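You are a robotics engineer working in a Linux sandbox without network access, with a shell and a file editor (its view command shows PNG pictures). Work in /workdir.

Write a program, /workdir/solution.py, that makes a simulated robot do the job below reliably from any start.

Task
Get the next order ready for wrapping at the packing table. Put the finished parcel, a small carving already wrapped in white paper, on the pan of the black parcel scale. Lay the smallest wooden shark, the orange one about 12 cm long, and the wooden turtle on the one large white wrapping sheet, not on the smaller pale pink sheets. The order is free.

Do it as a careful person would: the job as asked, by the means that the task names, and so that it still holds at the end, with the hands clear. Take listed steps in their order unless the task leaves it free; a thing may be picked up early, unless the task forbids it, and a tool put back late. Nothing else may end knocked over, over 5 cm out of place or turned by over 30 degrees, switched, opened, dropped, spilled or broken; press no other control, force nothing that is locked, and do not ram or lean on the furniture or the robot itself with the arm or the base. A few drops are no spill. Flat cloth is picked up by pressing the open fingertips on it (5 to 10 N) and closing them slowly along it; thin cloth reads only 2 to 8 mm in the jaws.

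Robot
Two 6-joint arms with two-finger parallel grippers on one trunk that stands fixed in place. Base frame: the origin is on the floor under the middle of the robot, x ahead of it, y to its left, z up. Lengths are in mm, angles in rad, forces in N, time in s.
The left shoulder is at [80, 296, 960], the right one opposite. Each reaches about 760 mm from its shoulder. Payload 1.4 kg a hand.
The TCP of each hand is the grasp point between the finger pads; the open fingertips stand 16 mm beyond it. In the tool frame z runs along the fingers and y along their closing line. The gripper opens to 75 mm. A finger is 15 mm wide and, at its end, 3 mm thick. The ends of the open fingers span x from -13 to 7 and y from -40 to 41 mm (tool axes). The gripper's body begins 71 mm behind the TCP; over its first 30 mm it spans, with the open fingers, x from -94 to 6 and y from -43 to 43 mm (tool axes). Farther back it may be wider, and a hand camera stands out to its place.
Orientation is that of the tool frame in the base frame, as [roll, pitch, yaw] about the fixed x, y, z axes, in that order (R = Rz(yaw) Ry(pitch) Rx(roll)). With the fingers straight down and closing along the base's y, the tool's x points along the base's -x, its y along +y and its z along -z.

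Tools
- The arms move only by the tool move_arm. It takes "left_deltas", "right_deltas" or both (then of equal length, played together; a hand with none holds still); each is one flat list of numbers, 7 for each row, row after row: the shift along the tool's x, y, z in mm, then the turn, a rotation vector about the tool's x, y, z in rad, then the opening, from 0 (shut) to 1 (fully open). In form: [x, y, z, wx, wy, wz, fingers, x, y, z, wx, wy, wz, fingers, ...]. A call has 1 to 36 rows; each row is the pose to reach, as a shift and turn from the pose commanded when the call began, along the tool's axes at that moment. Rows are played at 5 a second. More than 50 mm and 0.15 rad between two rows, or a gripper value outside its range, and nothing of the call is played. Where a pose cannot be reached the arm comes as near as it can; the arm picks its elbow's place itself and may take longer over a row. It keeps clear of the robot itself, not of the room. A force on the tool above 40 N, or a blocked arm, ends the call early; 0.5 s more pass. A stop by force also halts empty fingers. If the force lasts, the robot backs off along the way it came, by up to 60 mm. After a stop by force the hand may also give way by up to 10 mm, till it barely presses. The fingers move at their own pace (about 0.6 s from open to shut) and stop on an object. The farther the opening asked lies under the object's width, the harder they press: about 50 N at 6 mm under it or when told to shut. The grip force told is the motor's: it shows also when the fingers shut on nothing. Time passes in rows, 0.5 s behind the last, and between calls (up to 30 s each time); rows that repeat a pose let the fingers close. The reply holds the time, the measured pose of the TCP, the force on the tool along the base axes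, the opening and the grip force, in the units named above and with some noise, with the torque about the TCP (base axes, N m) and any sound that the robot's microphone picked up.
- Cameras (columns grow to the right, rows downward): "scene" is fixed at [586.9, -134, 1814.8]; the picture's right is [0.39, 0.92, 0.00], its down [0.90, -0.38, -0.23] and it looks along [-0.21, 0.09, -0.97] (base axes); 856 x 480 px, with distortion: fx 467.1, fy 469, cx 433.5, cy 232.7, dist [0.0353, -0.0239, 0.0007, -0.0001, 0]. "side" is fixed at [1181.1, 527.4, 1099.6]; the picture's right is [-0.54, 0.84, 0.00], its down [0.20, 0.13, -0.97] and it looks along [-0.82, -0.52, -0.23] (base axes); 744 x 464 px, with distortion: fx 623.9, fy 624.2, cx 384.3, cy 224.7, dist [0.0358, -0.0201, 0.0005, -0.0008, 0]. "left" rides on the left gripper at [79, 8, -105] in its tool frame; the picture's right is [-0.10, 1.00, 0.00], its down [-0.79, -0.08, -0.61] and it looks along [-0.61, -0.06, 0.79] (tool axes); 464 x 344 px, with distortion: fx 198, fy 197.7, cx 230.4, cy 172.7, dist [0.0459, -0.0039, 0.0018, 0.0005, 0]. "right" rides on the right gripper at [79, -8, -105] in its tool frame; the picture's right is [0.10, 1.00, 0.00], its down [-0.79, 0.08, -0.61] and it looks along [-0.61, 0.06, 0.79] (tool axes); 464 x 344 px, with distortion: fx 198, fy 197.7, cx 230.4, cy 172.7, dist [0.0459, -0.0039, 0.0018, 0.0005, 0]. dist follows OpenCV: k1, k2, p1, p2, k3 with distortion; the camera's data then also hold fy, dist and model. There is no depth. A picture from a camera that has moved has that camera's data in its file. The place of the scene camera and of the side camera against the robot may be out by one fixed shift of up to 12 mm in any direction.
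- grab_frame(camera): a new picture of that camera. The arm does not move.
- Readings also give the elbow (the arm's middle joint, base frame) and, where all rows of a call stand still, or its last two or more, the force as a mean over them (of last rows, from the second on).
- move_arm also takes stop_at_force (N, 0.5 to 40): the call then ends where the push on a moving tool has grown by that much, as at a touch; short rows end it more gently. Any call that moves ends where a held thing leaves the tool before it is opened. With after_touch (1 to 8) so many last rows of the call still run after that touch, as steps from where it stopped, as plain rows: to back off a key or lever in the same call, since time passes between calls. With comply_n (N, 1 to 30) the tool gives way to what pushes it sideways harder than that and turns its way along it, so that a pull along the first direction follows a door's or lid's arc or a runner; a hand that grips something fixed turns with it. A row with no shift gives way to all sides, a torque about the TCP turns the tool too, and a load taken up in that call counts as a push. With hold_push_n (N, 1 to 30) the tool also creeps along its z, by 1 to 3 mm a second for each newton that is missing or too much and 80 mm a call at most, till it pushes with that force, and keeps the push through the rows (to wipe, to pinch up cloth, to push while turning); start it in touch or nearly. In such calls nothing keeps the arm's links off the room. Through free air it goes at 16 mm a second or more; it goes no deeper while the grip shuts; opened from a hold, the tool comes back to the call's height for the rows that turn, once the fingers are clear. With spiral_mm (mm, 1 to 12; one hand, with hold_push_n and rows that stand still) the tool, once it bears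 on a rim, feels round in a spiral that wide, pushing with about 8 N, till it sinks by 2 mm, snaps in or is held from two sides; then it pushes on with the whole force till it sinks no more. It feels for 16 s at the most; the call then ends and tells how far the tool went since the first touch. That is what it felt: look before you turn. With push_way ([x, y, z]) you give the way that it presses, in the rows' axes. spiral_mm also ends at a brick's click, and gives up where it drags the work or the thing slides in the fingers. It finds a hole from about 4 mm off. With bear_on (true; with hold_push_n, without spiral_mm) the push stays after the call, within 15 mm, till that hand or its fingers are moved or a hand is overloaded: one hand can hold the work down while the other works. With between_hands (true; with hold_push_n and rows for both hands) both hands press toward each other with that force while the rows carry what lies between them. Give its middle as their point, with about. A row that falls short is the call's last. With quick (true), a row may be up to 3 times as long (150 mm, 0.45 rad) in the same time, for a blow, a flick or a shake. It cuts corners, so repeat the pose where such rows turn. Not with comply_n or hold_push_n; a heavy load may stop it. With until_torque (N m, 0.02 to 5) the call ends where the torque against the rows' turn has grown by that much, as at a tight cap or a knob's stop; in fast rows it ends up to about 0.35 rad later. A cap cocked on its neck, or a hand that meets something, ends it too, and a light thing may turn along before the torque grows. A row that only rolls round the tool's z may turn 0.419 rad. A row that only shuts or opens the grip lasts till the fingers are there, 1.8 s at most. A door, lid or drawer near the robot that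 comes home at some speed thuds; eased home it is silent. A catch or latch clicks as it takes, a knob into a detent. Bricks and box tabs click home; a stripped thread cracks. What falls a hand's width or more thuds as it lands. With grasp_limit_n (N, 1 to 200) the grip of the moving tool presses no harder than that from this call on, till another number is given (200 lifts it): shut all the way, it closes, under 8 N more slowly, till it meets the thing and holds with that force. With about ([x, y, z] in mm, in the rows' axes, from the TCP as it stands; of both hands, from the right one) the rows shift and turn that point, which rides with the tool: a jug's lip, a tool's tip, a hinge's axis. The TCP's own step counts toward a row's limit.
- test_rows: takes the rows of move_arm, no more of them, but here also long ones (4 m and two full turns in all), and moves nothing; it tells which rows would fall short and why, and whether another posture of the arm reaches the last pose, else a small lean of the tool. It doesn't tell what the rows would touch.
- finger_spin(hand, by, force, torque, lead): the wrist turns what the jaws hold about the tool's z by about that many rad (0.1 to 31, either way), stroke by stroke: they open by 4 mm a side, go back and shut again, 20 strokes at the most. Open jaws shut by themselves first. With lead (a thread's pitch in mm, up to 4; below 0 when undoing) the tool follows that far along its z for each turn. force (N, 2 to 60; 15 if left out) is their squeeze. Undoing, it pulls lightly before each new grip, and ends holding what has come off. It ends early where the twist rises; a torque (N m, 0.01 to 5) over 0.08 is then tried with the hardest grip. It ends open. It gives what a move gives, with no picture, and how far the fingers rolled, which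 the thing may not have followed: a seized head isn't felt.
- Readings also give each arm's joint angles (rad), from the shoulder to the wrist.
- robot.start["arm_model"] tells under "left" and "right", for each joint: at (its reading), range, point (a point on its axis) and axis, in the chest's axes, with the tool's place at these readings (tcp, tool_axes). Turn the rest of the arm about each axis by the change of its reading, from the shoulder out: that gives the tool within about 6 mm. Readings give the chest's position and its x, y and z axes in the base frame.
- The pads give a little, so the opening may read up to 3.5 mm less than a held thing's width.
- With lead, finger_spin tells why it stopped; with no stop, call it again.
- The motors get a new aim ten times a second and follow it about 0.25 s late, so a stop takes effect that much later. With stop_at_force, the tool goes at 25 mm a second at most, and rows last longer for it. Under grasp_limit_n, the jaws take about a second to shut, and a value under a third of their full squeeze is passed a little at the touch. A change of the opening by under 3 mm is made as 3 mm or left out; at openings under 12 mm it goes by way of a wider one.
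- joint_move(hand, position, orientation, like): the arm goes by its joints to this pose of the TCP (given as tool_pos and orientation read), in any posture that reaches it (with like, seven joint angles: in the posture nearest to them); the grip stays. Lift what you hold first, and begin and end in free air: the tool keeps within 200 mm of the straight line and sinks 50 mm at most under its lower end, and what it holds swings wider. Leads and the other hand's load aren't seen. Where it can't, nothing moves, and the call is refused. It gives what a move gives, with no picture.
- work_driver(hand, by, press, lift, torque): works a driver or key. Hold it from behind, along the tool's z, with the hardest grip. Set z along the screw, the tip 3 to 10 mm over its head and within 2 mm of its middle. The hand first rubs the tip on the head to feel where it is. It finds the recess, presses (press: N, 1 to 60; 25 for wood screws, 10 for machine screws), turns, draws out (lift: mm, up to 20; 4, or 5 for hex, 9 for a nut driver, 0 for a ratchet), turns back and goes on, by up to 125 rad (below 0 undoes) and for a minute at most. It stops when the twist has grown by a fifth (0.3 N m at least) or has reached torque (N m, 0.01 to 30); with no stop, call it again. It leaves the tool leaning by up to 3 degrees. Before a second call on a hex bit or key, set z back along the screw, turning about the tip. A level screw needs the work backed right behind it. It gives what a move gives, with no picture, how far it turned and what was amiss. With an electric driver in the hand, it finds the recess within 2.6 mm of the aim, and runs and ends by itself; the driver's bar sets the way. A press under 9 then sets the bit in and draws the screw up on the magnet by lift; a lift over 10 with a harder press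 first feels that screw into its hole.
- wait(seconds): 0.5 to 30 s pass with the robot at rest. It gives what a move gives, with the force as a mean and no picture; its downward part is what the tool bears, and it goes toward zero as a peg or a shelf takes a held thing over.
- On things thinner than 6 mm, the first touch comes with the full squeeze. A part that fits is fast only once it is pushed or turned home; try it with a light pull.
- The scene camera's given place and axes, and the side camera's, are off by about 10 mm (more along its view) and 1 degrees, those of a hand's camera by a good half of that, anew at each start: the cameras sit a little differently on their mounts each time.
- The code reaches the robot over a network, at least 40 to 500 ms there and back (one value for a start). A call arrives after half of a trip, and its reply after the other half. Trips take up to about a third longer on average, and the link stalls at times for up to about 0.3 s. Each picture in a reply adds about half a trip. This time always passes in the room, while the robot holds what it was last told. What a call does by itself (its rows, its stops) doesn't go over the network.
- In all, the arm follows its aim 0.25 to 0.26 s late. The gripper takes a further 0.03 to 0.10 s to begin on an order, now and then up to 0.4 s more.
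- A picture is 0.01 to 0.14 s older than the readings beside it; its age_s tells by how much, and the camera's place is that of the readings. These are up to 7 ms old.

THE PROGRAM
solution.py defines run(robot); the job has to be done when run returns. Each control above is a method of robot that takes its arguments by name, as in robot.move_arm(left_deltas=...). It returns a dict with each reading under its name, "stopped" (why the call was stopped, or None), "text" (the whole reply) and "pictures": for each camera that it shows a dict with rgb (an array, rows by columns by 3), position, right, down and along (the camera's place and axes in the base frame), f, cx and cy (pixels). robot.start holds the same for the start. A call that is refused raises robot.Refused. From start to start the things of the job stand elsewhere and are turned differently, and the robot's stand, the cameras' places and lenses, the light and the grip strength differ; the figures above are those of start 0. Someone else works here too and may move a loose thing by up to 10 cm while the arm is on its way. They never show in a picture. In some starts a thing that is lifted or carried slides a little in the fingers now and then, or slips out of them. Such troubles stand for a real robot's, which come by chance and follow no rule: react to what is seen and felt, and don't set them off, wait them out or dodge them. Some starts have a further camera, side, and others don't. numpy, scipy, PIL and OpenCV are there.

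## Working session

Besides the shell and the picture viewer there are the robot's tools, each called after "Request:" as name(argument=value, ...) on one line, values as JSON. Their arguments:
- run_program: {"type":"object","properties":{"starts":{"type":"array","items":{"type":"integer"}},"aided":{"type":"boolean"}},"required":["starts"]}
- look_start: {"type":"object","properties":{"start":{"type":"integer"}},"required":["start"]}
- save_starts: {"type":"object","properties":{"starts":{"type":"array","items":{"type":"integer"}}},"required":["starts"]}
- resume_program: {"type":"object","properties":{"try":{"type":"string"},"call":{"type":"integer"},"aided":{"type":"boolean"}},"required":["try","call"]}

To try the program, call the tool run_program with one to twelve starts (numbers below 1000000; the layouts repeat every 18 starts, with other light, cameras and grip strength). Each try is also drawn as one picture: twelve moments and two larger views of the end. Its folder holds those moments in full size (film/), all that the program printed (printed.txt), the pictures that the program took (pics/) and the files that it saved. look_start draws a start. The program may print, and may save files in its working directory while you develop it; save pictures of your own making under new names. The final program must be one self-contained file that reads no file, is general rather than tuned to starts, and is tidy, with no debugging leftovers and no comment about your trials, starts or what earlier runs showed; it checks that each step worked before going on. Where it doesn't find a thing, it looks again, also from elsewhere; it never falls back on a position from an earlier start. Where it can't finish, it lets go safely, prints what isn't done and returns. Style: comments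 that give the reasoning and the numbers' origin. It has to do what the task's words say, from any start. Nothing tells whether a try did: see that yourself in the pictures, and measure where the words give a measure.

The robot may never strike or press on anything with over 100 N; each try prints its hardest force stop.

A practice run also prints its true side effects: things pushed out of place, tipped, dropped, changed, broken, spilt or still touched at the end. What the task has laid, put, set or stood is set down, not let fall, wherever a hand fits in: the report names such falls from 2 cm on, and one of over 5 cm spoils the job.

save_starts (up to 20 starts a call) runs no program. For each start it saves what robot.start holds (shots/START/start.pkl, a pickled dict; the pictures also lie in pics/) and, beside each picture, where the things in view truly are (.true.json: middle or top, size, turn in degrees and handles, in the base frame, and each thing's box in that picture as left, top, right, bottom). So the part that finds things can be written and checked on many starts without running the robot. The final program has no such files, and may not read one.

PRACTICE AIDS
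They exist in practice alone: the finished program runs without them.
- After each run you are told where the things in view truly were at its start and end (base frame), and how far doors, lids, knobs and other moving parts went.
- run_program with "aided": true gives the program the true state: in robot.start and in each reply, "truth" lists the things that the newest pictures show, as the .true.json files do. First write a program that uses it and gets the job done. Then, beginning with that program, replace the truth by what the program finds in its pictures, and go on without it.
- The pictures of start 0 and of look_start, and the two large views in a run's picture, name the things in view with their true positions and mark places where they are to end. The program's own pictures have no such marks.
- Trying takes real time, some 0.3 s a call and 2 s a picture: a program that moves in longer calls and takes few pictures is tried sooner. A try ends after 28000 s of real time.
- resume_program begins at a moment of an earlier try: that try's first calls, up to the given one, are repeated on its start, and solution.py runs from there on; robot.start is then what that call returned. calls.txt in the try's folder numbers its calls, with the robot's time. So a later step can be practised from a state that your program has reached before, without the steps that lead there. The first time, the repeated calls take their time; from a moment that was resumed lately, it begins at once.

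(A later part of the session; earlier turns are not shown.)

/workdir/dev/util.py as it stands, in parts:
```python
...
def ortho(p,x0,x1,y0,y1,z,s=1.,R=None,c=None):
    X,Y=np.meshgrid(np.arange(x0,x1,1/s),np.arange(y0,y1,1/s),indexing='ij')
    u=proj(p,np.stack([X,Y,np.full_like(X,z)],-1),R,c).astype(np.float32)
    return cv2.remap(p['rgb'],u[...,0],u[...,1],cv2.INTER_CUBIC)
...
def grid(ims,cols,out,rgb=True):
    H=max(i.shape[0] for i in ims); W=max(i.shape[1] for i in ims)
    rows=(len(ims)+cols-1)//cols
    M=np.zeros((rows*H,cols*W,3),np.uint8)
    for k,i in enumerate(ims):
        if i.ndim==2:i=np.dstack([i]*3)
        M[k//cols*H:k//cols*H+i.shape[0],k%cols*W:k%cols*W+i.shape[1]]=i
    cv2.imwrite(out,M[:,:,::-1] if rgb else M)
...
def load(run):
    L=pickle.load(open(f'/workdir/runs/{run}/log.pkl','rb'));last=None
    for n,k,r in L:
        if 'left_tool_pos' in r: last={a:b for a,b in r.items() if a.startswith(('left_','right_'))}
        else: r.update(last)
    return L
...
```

View /workdir/dev/a.png

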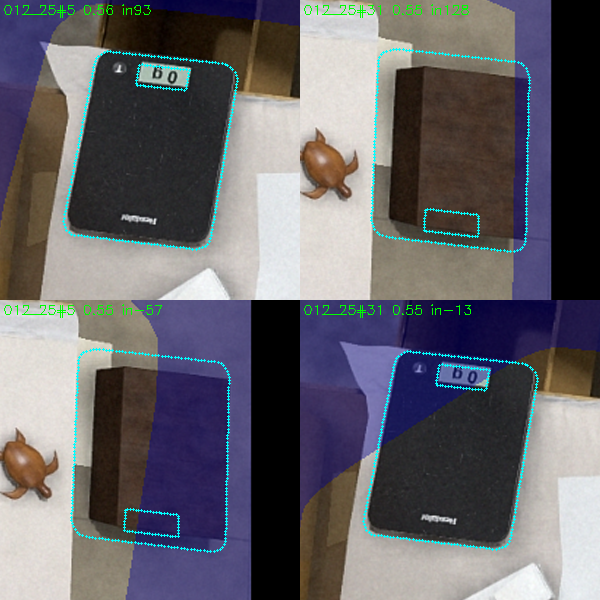

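```bash
cd /workdir && export OMP_NUM_THREADS=1 OPENBLAS_NUM_THREADS=1; python dev/tell.py 012_start25 calls,way,move 174 214 | cut -c1-220; python dev/tell.py 012_start25 calls 222 246 | cut -c1-220; python dev/tell.py 012_start25 calls 18 30 | cut -c1-220
```

```text
175 286.1 l move<_move<settle 6 [547.7 430.  804.1] F [-5.9 -0.9  0.7] w 68.6  
175    move l [551.7 430.5 804.6  35.4  20.   -5. ] err [-4.  -0.5 -0.5 -0.1 -0.7  0.5]
177 287.8 l move<_move<take 4 [561.7 438.8 782.7] F [-5.5 -1.3  0.8] w 68.6  
177    move l [562.1 439.  781.8  35.5  20.   -5. ] err [-0.4 -0.2  0.9 -0.1  0.2  0.3]
178 288.8 l trim<take<put_in_place 2 [563.1 439.  777. ] F [-4.1 -1.5  1.4] w 68.6  
180 292.9 l set_fingers<take<put_in_place 6 [568.5 439.9 783.1] F [-1.1 -1.   0.2] w 23.8 stopped in row 6 (left hand): the held thing left the tool; the commanded pose is now the measured one 
181 294.3 l set_fingers<let_go<recover 3 [568.7 440.  783.4] F [-0.1  0.5 -0.5] w 43.6  
182 295.7 l move<_move<let_go 4 [565.8 439.1 812.5] F [-1.9 -0.9 -1.7] w 43.6  
183 297.1 l move<_move<let_go 4 [568.9 439.9 863.7] F [ 4.9  1.7 -1.6] w 43.6  
183    move l [568.7 440.  865.   35.5  21.6  -5.6] err [ 0.2 -0.1 -1.3 -0.  -0.3  0.3]
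184 298.2 l set_fingers<let_go<recover 1 [568.5 440.3 864.1] F [-1.9 -0.5 -2.4] w 74.6  
184 way l [568.5 440.3 864.1  35.2  21.5  -4.5] [369.2 487.6 932.   35.2  21.5  -4.5] [ 170.  535. 1000.   65.    0.    0.] 5.0
185 300.6 l move<_move<travel 8 [370.4 488.6 935.1] F [3.7 2.6 0.4] w 74.6  
185    move l [369.2 487.6 932.   35.2  21.5  -4.5] err [ 1.1  1.   3.1  0.3  0.9 -0.2]
186 303.3 l move<_move<travel 10 [ 169.4  533.6 1000.7] F [-1.5 -2.8 -1.4] w 74.6  
186    move l [ 170.  535. 1000.   65.    0.    0.] err [-0.6 -1.4  0.7 -0.2  0.4 -0.3]
187 way l [ 169.4  533.6 1000.7   64.8    0.4   -0.3] [356.4 479.5 935.5  34.6  20.   -5. ] [543.4 425.4 870.3  34.6  20.   -5. ] 4.8
188 311.6 l move<_move<travel 9 [354.7 481.7 940.5] F [-0.6 -0.5  1.4] w 74.6  
188    move l [356.4 479.5 935.5  34.6  20.   -5. ] err [-1.7  2.2  5.   0.3  0.2  0.2]
189 313.7 l move<_move<travel 7 [543.1 423.8 869.3] F [-3.4 -1.1  0.8] w 74.6  
189    move l [543.4 425.4 870.3  34.6  20.   -5. ] err [-0.3 -1.6 -1.  -0.1  0.1 -0.7]
191 315.1 l move<_move<travel 2 [543.8 427.1 871.1] F [-6.1 -2.2 -0.6] w 74.6  
191    move l [542.4 428.5 871.3  32.6  20.   -5. ] err [ 1.4 -1.4 -0.2  0.1 -0.2 -0. ]
193 317.3 l move<_move<settle 6 [563.2 434.8 805.7] F [-6.6 -1.2  1.5] w 68.6  
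193    move l [565.9 437.5 804.8  32.8  20.   -5. ] err [-2.7 -2.7  0.9 -0.2 -0.7  0.1]
195 319.0 l move<_move<take 4 [578.  442.3 784.3] F [-5.6 -2.9  1. ] w 68.6  
195    move l [577.1 443.7 782.2  32.9  20.   -5. ] err [ 0.9 -1.4  2.1 -0.4  0.2  0.1]
196 320.0 l trim<take<put_in_place 2 [580.4 443.9 778.1] F [-3.9 -1.2  1. ] w 68.6  
198 323.4 l set_fingers<take<put_in_place 6 [584.6 443.7 783.5] F [7.8 3.  1.6] w 26.1 stopped in row 1 (left hand): the held thing left the tool; the commanded pose is now the measured one 
199 325.4 l set_fingers<let_go<recover 3 [585.  444.7 784.4] F [-0.8  0.3  0.4] w 45.9  
200 326.8 l move<_move<let_go 4 [580.7 443.9 811.9] F [-5.4 -2.3 -2. ] w 45.9  
201 328.2 l move<_move<let_go 4 [584.4 444.  863.4] F [ 0.6  0.3 -2.2] w 45.9  
201    move l [585.  444.7 865.   33.   21.6  -5.7] err [-0.6 -0.7 -1.6 -0.1 -0.3  0.2]
202 329.2 l set_fingers<let_go<recover 1 [584.4 444.1 864.8] F [ 2.9  0.6 -0.8] w 74.9  
202 way l [584.4 444.1 864.8  32.6  21.9  -4.9] [327.2 489.6 932.4  32.6  21.9  -4.9] [ 170.  535. 1000.   65.    0.    0.] 5.3
203 331.9 l move<_move<travel 9 [333.  490.2 937.1] F [2.  1.6 1. ] w 74.9  
203    move l [327.2 489.6 932.4  32.6  21.9  -4.9] err [5.8 0.6 4.7 0.3 1.4 0.2]
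204 334.6 l move<_move<travel 10 [ 167.1  536.1 1000.2] F [-0.6 -2.6 -1.1] w 74.9  
204    move l [ 170.  535. 1000.   65.    0.    0.] err [-2.9  1.1  0.2 -0.4 -0.  -0.4]
205 way r [ 252.4 -409.9  997.2  -19.8   -0.4    0.2] [271.3 -66.2 981.1 -19.8  -0.4   0.2] [490.2 677.5 965.    0.    0.    0. ] 50841.1
206 342.8 r move<_move<travel 11 [269.9 -69.1 981.4] F [-2.5 -2.5 -2.3] w 74.9  
206    move r [271.3 -66.2 981.1 -19.8  -0.4   0.2] err [-1.4 -2.9  0.3  0.2 -0.2 -0.2]
207 344.2 r move<_move<travel 9 [303.9  38.1 979.2] F [-3.7 -5.5 -2.6] w 74.9  REACH
207 way r [303.9  38.1 979.2 -17.    0.1   0.7] [ 279.4 -360.9  989.6  -17.     0.1    0.7] [ 255. -410. 1000.  -20.    0.    0.] 11.6
208 346.7 r move<_move<travel 7 [ 296.1 -158.2  982.2] F [4.1 2.1 1.8] w 74.9  
209 348.7 r move<_move<travel 7 [ 276.6 -360.9  991. ] F [-0.3  1.8 -1.9] w 74.9  
209    move r [ 279.4 -360.9  989.6  -17.     0.1    0.7] err [-2.8  0.1  1.4  0.2  0.4 -0.2]
210 349.9 r move<_move<travel 3 [ 255.3 -409.2  997.3] F [-3.   2.2 -2.4] w 74.9  
210    move r [ 255. -410. 1000.  -20.    0.    0.] err [ 0.3  0.8 -2.7 -0.1 -0.1  0.5]
211 way r [ 255.3 -409.2  997.3  -20.1   -0.1    0.5] [272.8 -65.7 981.1 -20.1  -0.1   0.5] [490.3 677.7 965.    0.    0.    0. ] 50799.3
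212 358.2 r move<_move<travel 11 [268.9 -66.8 984.2] F [-2.9 -2.5 -1.7] w 74.9  
212    move r [272.8 -65.7 981.1 -20.1  -0.1   0.5] err [-3.9 -1.1  3.1  0.5 -0.5  0.3]
213 359.6 r move<_move<travel 9 [304.4  38.9 981. ] F [-7.3 -8.9 -3.9] w 74.9  REACH
213 way r [304.4  38.9 981.  -16.9   0.1   1.1] [ 279.7 -360.6  990.5  -16.9    0.1    1.1] [ 255. -410. 1000.  -20.    0.    0.] 11.8
214 362.0 r move<_move<travel 7 [ 292.3 -160.7  981.6] F [3.8 1.3 1. ] w 74.9  
223 378.8 l move<_move<settle 6 [576.7 437.5 804.2] F [-7.2 -0.7  1. ] w 69.0  
225 380.4 l move<_move<take 4 [596.5 444.9 782.3] F [-6.1 -1.1  0.4] w 69.0  
226 381.5 l trim<take<put_in_place 2 [596.6 445.  775.6] F [-3.6 -1.   1.5] w 69.0  
228 385.1 l set_fingers<take<put_in_place 6 [597.1 445.1 773.5] F [-1.9 -0.3  0.6] w 44.6  
229 387.9 l move<_move<settle 5 [592.6 444.2 790.5] F [-3.9 -1.6 -1.9] w 43.9  
230 389.4 l trim<settle<carry 3 [590.5 444.1 800.3] F [-4.4 -1.3 -2.4] w 43.9  
231 390.8 l move<_move<carry 4 [545.9 442.  805.6] F [ 5.5  1.5 -0.4] w 43.9  
232 392.2 l move<_move<carry 4 [498.2 435.3 804.6] F [ 6.3  0.9 -0.1] w 43.9  
233 394.3 l move<_move<carry 5 [494.7 366.2 804.7] F [-3.1 -0.3 -1.6] w 43.9  
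234 395.9 l move<_move<carry 5 [499.7 292.1 807. ] F [-1.9 -0.5 -1.9] w 43.9  
235 397.4 l move<_move<carry 4 [499.5 237.9 811.8] F [-2.8  0.5 -0.1] w 43.9  
236 398.8 l move<_move<carry 4 [497.6 184.3 804.8] F [-4.6  1.2  0.6] w 43.9  
237 400.2 l move<_move<carry 4 [497.6 129.5 805.6] F [-8.5  4.2  0.2] w 43.9  
238 402.7 l move<_move<carry 4 [498.6 128.9 786.9] F [ 3.4 -1.5 -0.5] w 19.8 stopped in row 4 (left hand): the held thing left the tool; the commanded pose is now the measured one 
239 405.1 l set_fingers<let_go<recover 3 [497.9 127.8 787.2] F [ 0.3  0.  -0.1] w 39.9  
240 406.5 l move<_move<let_go 4 [496.1 128.4 818.6] F [ 2.4 -0.7 -2.8] w 39.9  
241 407.9 l move<_move<let_go 4 [498.3 128.7 862.9] F [ 4.4 -1.5 -1.6] w 39.9  
242 408.9 l set_fingers<let_go<recover 1 [498.3 128.7 864.1] F [ 2.4 -0.1 -0.5] w 74.9  
243 411.6 l move<_move<travel 9 [338.3 332.9 935.2] F [ 2.5  0.6 -0.4] w 74.9  
244 414.7 l move<_move<travel 12 [250.  433.5 967.2] F [-2.6 -2.2 -0.9] w 74.9  
245 417.7 l move<_move<travel 12 [ 170.8  532.4 1001.1] F [-0.1 -2.4 -1.2] w 74.9  
19 33.4 r move<_move<take 7 [ 608.1 -233.7  769.5] F [-6.7 -1.7  0.4] w 74.9  
21 37.6 r set_fingers<take<put_in_place 6 [ 610.7 -235.3  769.8] F [-11.6  -4.3   0.9] w 50.2  
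22 39.4 r move<_move<_carry 4 [ 604.4 -235.9  777.4] F [-4.1 -1.3 -2. ] w 50.2  
23 42.1 r move<_move<_carry 7 [ 586.7 -184.9  792.8] F [0.1 0.  0.6] w 22.4 stopped in row 5 (right hand): the held thing left the tool; the commanded pose is now the measured one 
24 43.5 r set_fingers<let_go<recover 3 [ 586.5 -184.6  792.8] F [-1.8 -1.5  0.1] w 42.2  
25 45.0 r move<_move<let_go 4 [ 584.1 -185.2  826.5] F [-0.4 -0.3 -3.2] w 42.2  
26 46.2 r move<_move<let_go 3 [ 585.7 -185.   862.9] F [ 0.7  0.1 -2.1] w 42.2  
27 47.2 r set_fingers<let_go<recover 1 [ 586.5 -185.1  866.7] F [ 5.8  2.6 -0.6] w 74.9  
28 49.7 r move<_move<travel 8 [ 424.4 -294.   940. ] F [3.  2.1 0.8] w 74.9  
29 51.8 r move<_move<travel 7 [ 336.6 -353.7  965. ] F [ 0.3  1.1 -2.3] w 74.9  
30 53.8 r move<_move<travel 7 [ 256.1 -409.3 1002.5] F [-0.6  1.8 -1.9] w 74.9  
```

```bash
cd /workdir && export OMP_NUM_THREADS=1 OPENBLAS_NUM_THREADS=1; cat > dev/gs.py <<'E'
"""grip statistics"""
import sys,os;sys.path.insert(0,'/workdir/dev')
from util import *
out=[]
for d in sorted(glob.glob('/workdir/runs/*')):
    run=os.path.basename(d)
    if run[:3]<sys.argv[1] or not os.path.exists(d+'/notes.pkl'): continue
    L=load(run);N=pickle.load(open(d+'/notes.pkl','rb'))
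    for i,(n,k,r) in enumerate(L):
        if n=='move_arm' and 'set_fingers<take' in r['stack']:
            x=[x for x in N if x[1]=='sight' and x[0]<i and x[5] is not None][-1]
            _,_,side,th,e,res,slant,reading,eye=x[:9]
            b=L[i-1][2];at=np.array(b[side+'_tool_pos']);A=slant.T@Rot.from_euler('xyz',b[side+'_orientation']).as_matrix()
            w={'turtle':23,'shark':11,'parcel':25}[th]
            tips=np.array([[xx,s*w,16] for s in(1,-1) for xx in(6.5,-5.2)])@A.T+at
            h=tips[:,2].reshape(2,2).min(1)-res[1][2]
            loc=(at+A@[0,0,10]-res[1])@res[2]
            rise=r[side+'_tool_pos'][2]-at[2]
            lean=np.degrees(np.arcsin(-A[2,0]))
            out.append((th,h.max(),f"{run[:3]}_{run[9:]}#{i} tips {h.min():.1f} {h.max():.1f} loc {loc[0]:.1f} {loc[1]:.1f} lean {lean:.0f} rise {rise:.1f} w {r[side+'_grip_width']} next {L[i+1][2][side+'_grip_width']} {'STOP' if r['stopped'] else ''}"))
for th in sys.argv[2:]:
    print(th)
    for o in sorted(o for o in out if o[0]==th): print('  ',o[2])
E
python dev/gs.py 008 turtle shark
```

```text
turtle
   008_7#89 tips -0.1 0.2 loc -3.7 -0.8 lean 21 rise -0.4 w 45.4 next 45.4 
   008_3#97 tips 2.2 2.5 loc 3.1 -3.0 lean 29 rise 0.0 w 45.2 next 45.2 
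   012_29#57 tips 3.2 3.3 loc -2.7 -2.4 lean 29 rise -0.4 w 45.2 next 45.2 
   009_14#75 tips 3.2 3.4 loc -3.6 -0.6 lean -5 rise -0.2 w 45.4 next 45.4 
   012_21#148 tips 3.5 3.6 loc -3.9 -1.2 lean 20 rise 0.9 w 45.3 next 45.3 
   012_25#72 tips 3.6 3.6 loc -3.3 0.5 lean 20 rise -2.6 w 45.2 next 45.2 
   012_22#66 tips 3.7 3.9 loc -2.7 -1.1 lean -5 rise -0.6 w 45.4 next 45.4 
   009_8#165 tips 3.9 4.0 loc -4.6 -0.3 lean 1 rise 0.2 w 45.5 next 45.5 
   011_23#81 tips 4.1 4.4 loc -1.5 -3.6 lean 10 rise -0.1 w 45.2 next 45.2 
   011_24#64 tips 3.9 4.4 loc -2.7 -0.9 lean 0 rise -2.2 w 45.4 next 45.4 
   012_32#191 tips 4.4 4.5 loc -1.6 -0.7 lean 16 rise -2.2 w 45.2 next 45.2 
   010_11#93 tips 4.1 4.5 loc -1.6 -0.2 lean 25 rise -1.2 w 45.1 next 45.1 
   008_0#123 tips 4.4 4.6 loc -0.7 0.0 lean 14 rise -0.2 w 45.4 next 45.4 
   012_25#264 tips 4.7 4.8 loc -0.1 1.8 lean 10 rise 0.0 w 45.2 next 45.2 
   008_4#75 tips 4.6 4.9 loc -3.9 -1.4 lean -4 rise 1.2 w 45.2 next 45.2 
   012_21#59 tips 4.9 4.9 loc 1.7 -2.7 lean 29 rise -1.0 w 45.3 next 45.3 
   010_15#64 tips 4.9 5.0 loc -3.9 -0.5 lean 0 rise -1.8 w 45.4 next 45.4 
   011_21#65 tips 4.7 5.0 loc -4.4 1.0 lean 30 rise -0.3 w 45.2 next 45.2 
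   008_1#47 tips 5.0 5.0 loc -0.3 -1.4 lean 19 rise 0.2 w 45.4 next 45.4 
   011_24#146 tips 4.7 5.1 loc -4.8 0.0 lean 0 rise -0.9 w 45.4 next 45.4 
   012_27#168 tips 4.6 5.1 loc -3.4 -1.7 lean 25 rise 0.1 w 45.1 next 45.1 
   012_20#59 tips 5.0 5.1 loc -2.1 -1.9 lean 0 rise -1.5 w 45.3 next 45.3 
   009_12#111 tips 4.9 5.1 loc -3.4 0.6 lean -0 rise -0.9 w 45.5 next 45.5 
   009_13#112 tips 5.1 5.2 loc -0.3 -1.1 lean 0 rise -0.2 w 45.2 next 45.2 
   008_6#92 tips 4.9 5.2 loc -3.2 0.2 lean 0 rise -1.8 w 45.3 next 45.3 
   009_16#94 tips 5.3 5.3 loc -6.2 0.3 lean 0 rise -0.2 w 45.1 next 43.7 
   012_20#139 tips 5.2 5.3 loc -1.4 -0.8 lean 0 rise -1.6 w 45.3 next 45.3 
   009_11#89 tips 5.2 5.4 loc -1.4 -1.2 lean 20 rise 0.1 w 45.1 next 45.1 
   009_17#150 tips 5.0 5.5 loc -1.1 -0.8 lean 25 rise -0.7 w 45.4 next 45.4 
   010_8#89 tips 5.1 5.5 loc -1.9 1.4 lean 0 rise -2.6 w 45.1 next 45.1 
   009_17#128 tips 5.3 5.6 loc -2.1 -0.1 lean -5 rise -1.5 w 45.4 next 45.4 
   010_2#93 tips 5.6 5.7 loc -1.0 -0.2 lean 0 rise -2.5 w 45.6 next 45.6 
   009_15#108 tips 5.6 5.8 loc -5.3 -1.3 lean 1 rise -2.5 w 45.3 next 45.3 
   010_5#94 tips 5.7 5.9 loc 1.4 -2.4 lean 0 rise -0.3 w 45.4 next 45.4 
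   012_29#140 tips 5.7 6.0 loc -1.2 -0.2 lean 15 rise -1.7 w 45.2 next 45.2 
   012_30#269 tips 5.9 6.0 loc -3.0 0.8 lean 1 rise -2.9 w 45.6 next 45.6 
   011_28#74 tips 6.1 6.3 loc -1.1 -0.9 lean -10 rise -2.8 w 45.2 next 45.2 
   012_32#75 tips 6.3 6.3 loc -1.6 0.9 lean -5 rise -1.5 w 45.2 next 45.2 
   009_5#111 tips 6.1 6.3 loc 2.5 1.2 lean 1 rise -1.8 w 45.4 next 45.4 
   011_19#65 tips 6.2 6.4 loc -4.5 -0.8 lean 20 rise -0.9 w 45.1 next 45.1 
   012_30#140 tips 6.2 6.7 loc -1.4 -0.2 lean 15 rise -2.3 w 45.2 next 45.2 
   010_12#93 tips 6.1 6.7 loc -3.8 -0.8 lean 0 rise -2.0 w 45.5 next 45.5 
   011_8#122 tips 6.5 6.7 loc -3.2 -1.2 lean 31 rise -1.7 w 45.1 next 45.1 
   009_10#53 tips 6.5 6.7 loc -2.2 -0.5 lean -15 rise -1.7 w 45.2 next 45.2 
   009_17#71 tips 6.2 6.7 loc -2.2 -0.4 lean -5 rise -0.6 w 45.4 next 45.4 
   011_8#67 tips 7.1 7.3 loc -4.9 0.6 lean 30 rise 0.1 w 44.4 next 14.4 
   011_23#190 tips 7.5 7.6 loc 2.9 0.0 lean 0 rise -1.6 w 45.6 next 45.6 
   011_28#141 tips 8.3 8.4 loc 1.8 0.4 lean -0 rise -2.3 w 45.5 next 45.5 
   012_25#228 tips 5.9 9.6 loc -1.8 -3.2 lean 25 rise -2.1 w 44.6 next 43.9 
   012_32#172 tips 10.2 10.6 loc -0.3 -3.4 lean 16 rise 0.2 w 44.7 next 21.8 
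   012_27#76 tips 7.4 11.1 loc -2.6 -0.5 lean 30 rise 0.0 w 45.1 next 45.1 
   012_25#180 tips 7.5 11.2 loc -4.1 -0.4 lean 20 rise 6.1 w 23.8 next 43.6 STOP
   012_22#166 tips 7.7 11.6 loc -3.0 -0.1 lean 0 rise -1.1 w 45.0 next 45.0 
   012_25#198 tips 8.3 12.2 loc -1.3 -2.4 lean 21 rise 5.4 w 26.1 next 45.9 STOP
shark
   009_10#111 tips 0.8 0.9 loc 0.4 -0.3 lean -0 rise -0.4 w 18.1 next 18.1 
   012_32#134 tips 3.2 3.2 loc -2.6 1.5 lean -10 rise -1.7 w 21.7 next 21.7 
   011_19#154 tips 3.2 3.3 loc 2.7 0.0 lean -15 rise -0.2 w 22.7 next 22.7 
   010_5#57 tips 3.0 3.3 loc -2.9 -0.2 lean 25 rise -0.4 w 21.8 next 21.8 
   009_14#114 tips 3.4 3.4 loc -1.7 5.3 lean -0 rise -0.5 w 17.8 next 17.8 
   012_27#46 tips 3.7 3.7 loc 0.5 -0.1 lean -10 rise -1.6 w 21.8 next 21.8 
   012_25#43 tips 3.4 3.8 loc -0.6 -0.4 lean 30 rise 0.0 w 21.8 next 21.8 
   010_8#28 tips 3.8 3.9 loc -3.5 2.9 lean 25 rise -0.3 w 21.8 next 21.8 
   012_32#49 tips 3.7 4.0 loc 1.1 1.8 lean -10 rise -2.3 w 22.0 next 22.0 
   011_21#34 tips 3.5 4.1 loc 3.9 -2.6 lean 30 rise 0.4 w 22.3 next 22.3 
   012_25#144 tips 4.1 4.3 loc 1.6 1.7 lean 24 rise 1.8 w 21.4 next 21.4 
   009_8#57 tips 4.5 4.5 loc -4.1 2.0 lean 25 rise 0.6 w 21.8 next 21.8 
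   012_29#107 tips 4.5 4.7 loc -1.9 2.2 lean -10 rise -1.8 w 21.8 next 21.8 
   012_30#93 tips 4.6 4.7 loc -1.3 0.4 lean 20 rise 0.5 w 21.6 next 21.4 
   011_19#130 tips 4.7 4.7 loc 4.3 3.6 lean -10 rise -1.2 w 21.8 next 21.8 
   008_6#56 tips 4.6 4.8 loc 1.0 1.8 lean -5 rise -0.2 w 22.3 next 22.3 
   009_5#56 tips 4.7 4.8 loc -0.5 2.3 lean -5 rise -3.0 w 22.4 next 22.4 
   011_23#149 tips 4.9 5.0 loc -0.0 1.1 lean -10 rise -2.5 w 22.4 next 22.4 
   008_7#54 tips 5.0 5.0 loc -0.2 1.8 lean -5 rise -2.1 w 22.4 next 22.4 
   012_22#127 tips 5.0 5.1 loc -3.4 -1.0 lean 25 rise -2.6 w 22.0 next 21.9 
   008_3#59 tips 5.1 5.1 loc 0.1 -0.7 lean 19 rise 0.3 w 22.0 next 22.0 
   010_11#58 tips 5.1 5.2 loc -1.3 2.8 lean -4 rise -1.3 w 21.5 next 21.5 
   009_17#37 tips 5.1 5.2 loc 0.3 -0.2 lean 0 rise -1.1 w 21.6 next 21.6 
   012_27#133 tips 4.8 5.3 loc -1.5 -0.5 lean 1 rise -2.5 w 21.8 next 21.8 
   012_21#111 tips 5.1 5.5 loc 0.5 -1.5 lean 31 rise -0.5 w 22.0 next 22.0 
   012_20#32 tips 5.4 5.5 loc -2.1 0.3 lean -10 rise -1.2 w 21.3 next 21.3 
   010_12#58 tips 5.4 5.5 loc -2.1 1.3 lean 19 rise 0.0 w 20.8 next 20.8 
   008_4#112 tips 5.5 5.6 loc -0.7 -0.1 lean -0 rise -1.0 w 22.3 next 22.3 
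   009_15#55 tips 5.6 5.7 loc -1.3 4.1 lean -9 rise -2.2 w 22.2 next 22.2 
   010_2#59 tips 5.7 5.8 loc -1.5 2.2 lean -10 rise -0.3 w 21.3 next 21.3 
   008_1#126 tips 5.8 5.9 loc -0.3 4.7 lean 0 rise -2.0 w 21.6 next 21.6 
   008_0#35 tips 5.8 5.9 loc -1.2 2.0 lean -5 rise -3.0 w 21.6 next 21.6 
   012_21#34 tips 5.3 5.9 loc 1.2 -0.8 lean 29 rise 0.3 w 21.7 next 21.7 
   011_21#101 tips 5.5 6.0 loc 3.6 0.3 lean 24 rise 0.6 w 21.8 next 21.8 
   010_15#30 tips 6.2 6.3 loc -2.8 6.1 lean -10 rise -1.2 w 22.2 next 22.2 
   009_14#55 tips 6.2 6.3 loc -1.9 1.0 lean 20 rise 0.7 w 20.2 next 20.1 
   011_24#42 tips 6.2 6.4 loc 0.4 4.1 lean -4 rise -2.0 w 22.3 next 22.3 
   009_16#57 tips 6.4 6.4 loc 0.2 1.1 lean 16 rise -1.6 w 21.8 next 21.8 
   011_23#50 tips 6.4 6.5 loc 0.5 1.8 lean 0 rise -1.3 w 22.4 next 22.4 
   009_11#55 tips 6.6 6.6 loc -1.6 2.6 lean -4 rise -2.1 w 21.1 next 21.1 
   009_10#33 tips 6.4 6.6 loc -1.8 -1.4 lean 19 rise 0.3 w 20.1 next 19.8 
   012_22#43 tips 6.9 6.9 loc -2.5 2.0 lean -10 rise -1.9 w 22.2 next 22.2 
   012_29#33 tips 6.7 6.9 loc -1.4 3.1 lean -5 rise -0.1 w 20.9 next 20.9 
   009_13#62 tips 6.9 7.1 loc 1.6 1.2 lean 20 rise -1.8 w 21.1 next 21.1 
   012_30#213 tips 7.1 7.2 loc 0.0 0.5 lean 15 rise -1.5 w 21.1 next 21.1 
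   008_4#53 tips 7.4 7.5 loc -2.8 1.1 lean -10 rise -1.8 w 21.5 next 0.3 
   011_28#106 tips 7.4 7.5 loc 0.3 1.7 lean 24 rise 0.0 w 20.8 next 20.8 
   009_12#55 tips 7.6 7.7 loc 1.2 -1.8 lean 20 rise -0.7 w 20.8 next 20.8 
   008_1#27 tips 7.8 8.1 loc -0.1 2.9 lean 15 rise 6.1 w 0.7 next 0.7 STOP
   011_8#42 tips 8.0 8.3 loc 0.4 -0.8 lean 26 rise -0.2 w 21.1 next 21.1 
   011_28#46 tips 8.3 8.5 loc 0.1 -0.9 lean 25 rise -0.1 w 20.8 next 20.8 
   011_19#46 tips 9.0 9.2 loc 1.2 1.5 lean 20 rise 6.4 w 0.0 next 0.0 STOP
   012_20#120 tips 9.9 10.0 loc -3.4 -0.0 lean 20 rise 7.1 w 0.0 next 0.0 
```

```bash
cd /workdir && export OMP_NUM_THREADS=1 OPENBLAS_NUM_THREADS=1; python dev/tell.py 012_start20 calls,sight,grip,move 104 124 | cut -c1-220; python dev/tell.py 012_start32 calls,sight,grip,move 158 176 | cut -c1-220;  python dev/tell.py 011_start19 calls,sight,grip,move 36 47 | cut -c1-220
```

```text
104 grip l shark 3.4 [  0.7   0.   22.1   0.  -15.    0. ]
104 grip r shark 2.3 [-5.7  0.  22.3  0.  20.   0. ]
105 188.5 r move<_move<travel 10 [ 322.9 -253.3  965.2] F [-2.8 -1.  -1.3] w 75.0  
106 191.2 r move<_move<travel 10 [406.1 -95.2 937.3] F [-4.1 -2.8 -1.6] w 75.0  
106    move r [403.7 -95.9 932.8  80.7  20.    0. ] err [ 2.4  0.7  4.5  0.5  0.1 -1. ]
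107 193.0 r move<_move<travel 5 [455.9 -32.1 866.8] F [-6.  -4.9 -0.1] w 75.0  
107    move r [457.9 -32.6 867.3  80.7  20.    0. ] err [-2.   0.5 -0.5  0.7  0.2  0.1]
108 sight shark exp [464.5   7.2 750. ] 80.7 seen [468.3   3.5 748.9] 81.4 0.98 slant [-1.3  1.1] 0.64 true [464.0, 3.0] 80.0
108 grip r shark 1.5 [-5.7  0.  22.3  0.  20.   0. ]
109 194.8 r move<_move<travel 2 [461.9 -32.2 866.6] F [-5.5 -2.9 -0.7] w 75.0  
109    move r [462.3 -36.3 866.1  81.4  20.    0. ] err [-0.4  4.1  0.5 -0.2  0.5  0.3]
110 sight shark exp [468.3   3.5 748.9] 81.4 seen [471.    2.  749.9] 81.2 1.00 slant [-2.   1.6] 0.64 true [464.0, 3.0] 80.0
111 197.3 r move<_move<settle 5 [469.1 -25.  820.8] F [-9.7 -7.   0.1] w 52.0  
111    move r [467.5 -21.3 820.9  81.2  20.    0. ] err [ 1.6 -3.7 -0.1 -0.2 -0.3  0.1]
112 sight shark exp [471.    2.  749.9] 81.2 seen [470.    2.9 750.1] 81.5 0.97 slant [-2.3  1.9] true [464.0, 3.0] 80.0
113 199.7 r move<_move<take 6 [468.6  -2.9 779.8] F [ 1.1 -0.5 -0.3] w 52.0  
113    move r [469.2  -2.8 778.4  81.5  20.    0. ] err [-0.6 -0.1  1.4 -0.   0.   0.1]
114 200.8 r trim<take<put_in_place 2 [470.7  -1.2 774.5] F [-2.5 -2.6  1. ] w 52.0  
115 sight shark exp [470.    2.9 750.1] 81.5 seen [470.6  -0.7 750.4] 81.0 0.89 slant [-2.4  2.4] true [464.0, 3.0] 80.0
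116 202.4 r trim<take<put_in_place 2 [467.1  -6.3 767.5] F [ 3.3  2.4 -0.5] w 52.0  
117 203.5 r trim<take<put_in_place 2 [466.7  -6.7 767.7] F [ 1.9  1.7 -1. ] w 52.0  
118 204.6 r trim<take<put_in_place 2 [463.7  -8.3 768.7] F [ 1.   0.4 -2.3] w 52.0  
119 205.8 r trim<take<put_in_place 2 [469.6  -7.4 777.6] F [-4.3 -2.1 -1.3] w 52.0  
120 210.1 r set_fingers<take<put_in_place 6 [472.1  -6.9 784.7] F [-1.6 -0.8  0.5] w 0.0  
121 211.6 r move<_move<let_go 4 [468.8  -9.5 813.7] F [-2.1  0.2 -2.5] w 0.0  
122 213.2 r move<_move<let_go 4 [473.7  -5.7 866.3] F [ 4.4  2.7 -0.2] w 0.0  
122    move r [472.1  -6.9 865.   81.7  20.2  -0.3] err [ 1.6  1.2  1.3  0.2  0.3 -0.4]
123 214.9 r set_fingers<let_go<recover 1 [473.6  -5.6 866. ] F [ 0.3 -0.4  1.1] w 75.0  
124 217.8 r move<_move<travel 9 [ 342.4 -207.5  938.1] F [2.6 2.1 0.8] w 75.0  
124    move r [ 339.3 -207.8  933.    81.2   17.7    1.5] err [ 3.1  0.3  5.1  0.1  0.  -1.1]
158 sight turtle exp [448.1 282.5 750.2] 79.1 seen [447.6 281.2 749.8] 78.8 0.86 slant [ 3.8 -0.3] 0.61 true [450.0, 293.0] 82.0
159 240.8 l move<_move<settle 6 [451.1 265.8 803. ] F [-0.3 -0.1  1.9] w 68.6  
159    move l [445.2 269.1 800.6  78.8  15.    0. ] err [ 5.9 -3.3  2.4 -0.1  0.1 -0.1]
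160 241.8 l trim<settle<take 2 [439.1 268.2 794.3] F [ 5.4 -1.5 -1.2] w 68.6  
161 242.7 l trim<settle<take 2 [437.8 268.2 798. ] F [-2.6  0.3 -1.6] w 68.6  
162 243.7 l trim<settle<take 2 [448.6 266.8 805.9] F [-3.9  0.2 -0.1] w 68.6  
163 244.6 l trim<settle<take 2 [448.2 267.2 802. ] F [-1.9  0.3  1. ] w 68.6  
164 sight turtle exp [447.6 281.2 749.8] 78.8 seen [447.4 285.5 750.3] 78.9 0.82 slant [ 3.5 -0.2] true [450.0, 293.0] 82.0
165 246.1 l move<_move<take 4 [449.3 283.1 779.5] F [ 0.3 -0.7  0.9] w 68.6  
165    move l [446.5 280.8 778.4  78.9  15.    0. ] err [ 2.8  2.3  1.1 -0.1  0.6 -0.4]
166 247.1 l trim<take<put_in_place 2 [449.8 283.6 772.1] F [-0.3  0.4  1.6] w 68.6  
167 sight turtle exp [447.4 285.5 750.3] 78.9 seen [446.2 287.3 750. ] 79.3 0.70 slant [ 3.2 -0.2] true [450.0, 293.0] 82.0
168 248.1 l trim<take<put_in_place 2 [442.7 283.9 767.3] F [ 1.9 -2.1 -0.7] w 68.6  
169 249.1 l trim<take<put_in_place 2 [442.4 283.7 767.5] F [ 1.6 -0.4 -1.6] w 68.6  
170 250.1 l trim<take<put_in_place 2 [438.5 284.1 769.4] F [ 0.   0.4 -3.1] w 68.6  
171 251.0 l trim<take<put_in_place 2 [449.  283.6 777.6] F [-1.  -0.3 -0.3] w 68.6  
172 254.5 l set_fingers<take<put_in_place 6 [447.4 283.9 777.8] F [-1.8 -0.6 -0.2] w 44.7  
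173 256.5 l move<_move<settle 5 [444.  284.1 792.7] F [-0.5 -0.7  1.3] w 21.8 stopped in row 3 (left hand): the held thing left the tool; the commanded pose is now the measured one 
174 257.9 l set_fingers<let_go<recover 3 [443.9 283.6 792.8] F [-1.   0.3  0.5] w 41.9  
175 259.2 l move<_move<let_go 4 [440.3 284.  828.7] F [-1.7  0.  -2.3] w 41.9  
176 260.4 l move<_move<let_go 3 [445.3 283.3 867.2] F [ 1.1 -0.1 -2.2] w 41.9  
176    move l [443.9 283.6 865.   78.   15.6   1.8] err [ 1.4 -0.3  2.2 -0.1  0.   0.1]
36 64.8 l move<_move<travel 11 [411.2 324.7 865.2] F [-4.9 -0.1 -1.1] w 75.0  
36    move l [411.6 325.7 866.5   2.3  -5.    0. ] err [-0.4 -1.  -1.3  0.7  0.  -0.6]
37 sight shark exp [404.4 325.4 750. ] 2.3 seen [404.4 328.4 753.1] -0.9 0.98 slant [ 0.  -0.6] 0.69 true [401.0, 328.0] 2.0
37 grip l shark 3.0 [-5.7  0.  22.3  0.  20.   0. ]
38 67.4 l move<_move<travel 4 [387.2 326.9 863.5] F [ 5.3 -0.5  0.6] w 75.0  
38    move l [387.7 326.8 867.8   1.1   7.2  -0.3] err [-0.5  0.1 -4.3 -0.6 -1.2  0.4]
39 68.9 l move<_move<travel 4 [364.3 330.6 871.8] F [ 3.9 -0.4  0.2] w 75.0  
39    move l [364.1 329.  870.4  -0.9  20.    0. ] err [ 0.2  1.6  1.4 -0.1  0.   0.3]
40 sight shark exp [404.4 328.4 753.1] -0.9 seen [405.2 330.8 761.5] 0.8 0.90 slant [ 0.4 -1. ] 0.68 true [401.0, 328.0] 2.0
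41 70.8 l move<_move<settle 4 [382.  330.8 835.9] F [-1.3  1.4  1.8] w 52.9  
41    move l [381.7 330.4 832.5   0.8  20.    0. ] err [ 0.3  0.4  3.4 -0.2  0.4 -0.2]
42 sight shark exp [405.2 330.8 761.5] 0.8 seen [401.8 328.  760.6] 0.4 0.90 slant [ 0.5 -0.8] true [401.0, 328.0] 2.0
43 73.1 l move<_move<take 6 [396.9 327.8 788.5] F [-3.7  0.5  2.1] w 52.9  
43    move l [396.1 327.9 788.9   0.4  20.    0. ] err [ 0.8 -0.1 -0.4  0.1  0.7 -0.2]
44 74.2 l trim<take<put_in_place 2 [397.5 327.1 783.9] F [-1.8 -0.4  1.6] w 52.9  
45 sight shark exp [401.8 328.  760.6] 0.4 seen [399.8 325.5 757.5] 0.5 0.84 slant [ 0.9 -0.9] true [401.0, 328.0] 2.0
46 78.1 l set_fingers<take<put_in_place 6 [398.8 328.8 790.3] F [-0.1  0.4  0.5] w 0.0 stopped in row 4 (left hand): the held thing left the tool; the commanded pose is now the measured one 
47 79.6 l move<_move<let_go 4 [396.4 328.4 829. ] F [-0.1 -0.9 -2.6] w 0.0  
```

```bash
cd /workdir && export OMP_NUM_THREADS=1 OPENBLAS_NUM_THREADS=1; cat > dev/ms.py <<'E'
"""miss right after the descent, against the last sight"""
import sys,os;sys.path.insert(0,'/workdir/dev')
from util import *
out={}
for d in sorted(glob.glob('/workdir/runs/*')):
    run=os.path.basename(d)
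    if run[:3]<sys.argv[1] or not os.path.exists(d+'/notes.pkl'): continue
    L=load(run);N=pickle.load(open(d+'/notes.pkl','rb'))
    for i,(n,k,r) in enumerate(L):
        if n=='move_arm' and 'set_fingers<take' in r['stack']:
            S=[x for x in N if x[1]=='sight' and x[0]<i and x[5] is not None];x=S[-1]
            _,_,side,th,e,res,slant,reading,eye=x[:9]
            g=[y for y in N if y[1]=='grip' and y[0]<i and y[2]==side][-1][4][1]
            mv=[y for y in N if y[1]=='move' and y[0]<i][-1]
            a=(mv[3]+mv[4]-mv[3])[:3]
            m0=(a-res[1])@res[2]-g[:3]-[0,0,6]
            m1=(reading[1]-res[1])@res[2]-g[:3]
            ds=(res[1]-e[1])@res[2]
            out.setdefault(th,[]).append(np.r_[m0,m1,ds,x[0]-mv[0]-1,i-x[0]-1])
for th,a in out.items():
    a=np.array(a);print(th,len(a),'after move | at look | sight change | trims');print(np.percentile(a,[0,5,25,50,75,95,100],axis=0).round(1))
E
python dev/ms.py 009
```

```text
shark 45 after move | at look | sight change | trims
[[-4.3 -4.1 -5.6 -2.  -2.4 -4.1 -5.1 -5.2 -3.1  1.   0. ]
 [-3.4 -1.6 -3.3 -1.3 -1.3 -1.8 -4.5 -3.3 -2.7  1.   0. ]
 [-0.5 -0.2 -1.4  0.4 -0.2 -0.5 -3.1 -2.1 -1.5  1.   0. ]
 [ 0.9  1.1  0.2  2.1  1.2  0.3 -1.4 -0.7 -0.5  1.   0. ]
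 [ 2.9  2.1  1.8  3.1  2.3  1.5 -0.8  0.   0.6  1.   0. ]
 [ 6.9  5.2  3.4  5.2  4.1  3.1 -0.2  0.8  2.9  1.8  1. ]
 [ 9.7  6.6 10.3  6.2  6.1  4.1  0.7  1.7  5.9  2.   4. ]]
turtle 48 after move | at look | sight change | trims
[[-7.  -5.1 -5.  -4.2 -4.2 -3.4 -4.3 -1.2 -1.4  1.   0. ]
 [-4.1 -4.  -4.2 -3.3 -3.6 -1.4 -2.7 -0.8 -1.2  1.   0. ]
 [-2.  -1.6 -1.5 -1.7 -1.1 -0.2 -0.6 -0.2 -0.6  1.   0. ]
 [-0.5 -0.7 -0.1 -0.1 -0.6  0.3  0.7  0.3 -0.1  1.   0. ]
 [ 1.5 -0.1  0.8  0.8  0.   1.3  1.2  0.7  0.3  1.   0. ]
 [ 5.1  1.9  1.6  3.7  1.1  2.2  2.2  1.5  1.2  2.   0.6]
 [ 6.3  3.3  2.4  4.9  1.8  3.4  2.6  2.4  1.4  2.   4. ]]
parcel 35 after move | at look | sight change | trims
[[ -5.5  -9.4  -5.1  -5.7  -9.4  -4.9 -12.7  -3.2  -1.8   0.    0. ]
 [ -4.5  -4.3  -4.7  -5.4  -4.5  -3.1  -7.5  -2.6  -1.8   0.    0. ]
 [ -2.5  -1.6  -1.8  -3.3  -1.8  -0.7  -1.1  -1.5  -0.5   0.5   0. ]
 [ -0.1  -0.2  -0.6  -0.4  -0.1   0.9   0.   -0.1   1.1   1.    0. ]
 [  3.2   2.2   1.2   3.5   2.    1.5   1.2   0.8   1.5   1.    0. ]
 [  9.4   4.    3.6   8.8   3.9   2.6   3.    2.9   3.    1.3   0.3]
 [ 13.9   5.3   5.3  13.5   5.3   4.    8.2   6.7   4.    2.    1. ]]
```

```bash
cd /workdir && export OMP_NUM_THREADS=1 OPENBLAS_NUM_THREADS=1; cat runs/012_start30/printed.txt; cat > /tmp/v.py <<'E'
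import sys;sys.path.insert(0,'/workdir/dev')
from util import *
L=load('012_start30')
G=[(i,k['camera']) for i,(n,k,r) in enumerate(L) if n=='grab_frame'];print(G[:30])
S=[i for i,c in G if c=='scene']
ims=[]
p=L[S[1]][2]['pictures']['scene']
ims.append(ortho(p,400,720,-400,20,750,2.0))
for i,c in G:
    if S[1]<i<S[2] and c=='right': ims.append(cv2.resize(L[i][2]['pictures'][c]['rgb'],None,fx=1.8,fy=1.8,interpolation=cv2.INTER_CUBIC))
grid(ims[:4],2,'dev/a.png')
E
python /tmp/v.py
```

```text
parcel: TEST shifted by [-25.  49.]
shark: TEST shifted by [35. 68.]
turtle: TEST shifted by [ 2. 59.]
parcel: it is not to be seen
parcel: it is not to be seen
parcel: it is not to be seen
parcel: it is not to be seen
parcel: it is not to be seen
Not done: the parcel is not in its place
[(4, 'scene'), (7, 'left'), (10, 'left'), (13, 'left'), (16, 'right'), (19, 'right'), (26, 'right'), (29, 'right'), (32, 'right'), (34, 'right'), (36, 'right'), (40, 'right'), (62, 'scene'), (65, 'left'), (68, 'left'), (71, 'left'), (74, 'right'), (77, 'right'), (84, 'left'), (86, 'left'), (89, 'left'), (92, 'left'), (110, 'scene'), (113, 'left'), (116, 'left'), (119, 'left'), (122, 'right'), (125, 'right'), (132, 'left'), (134, 'left')]
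```

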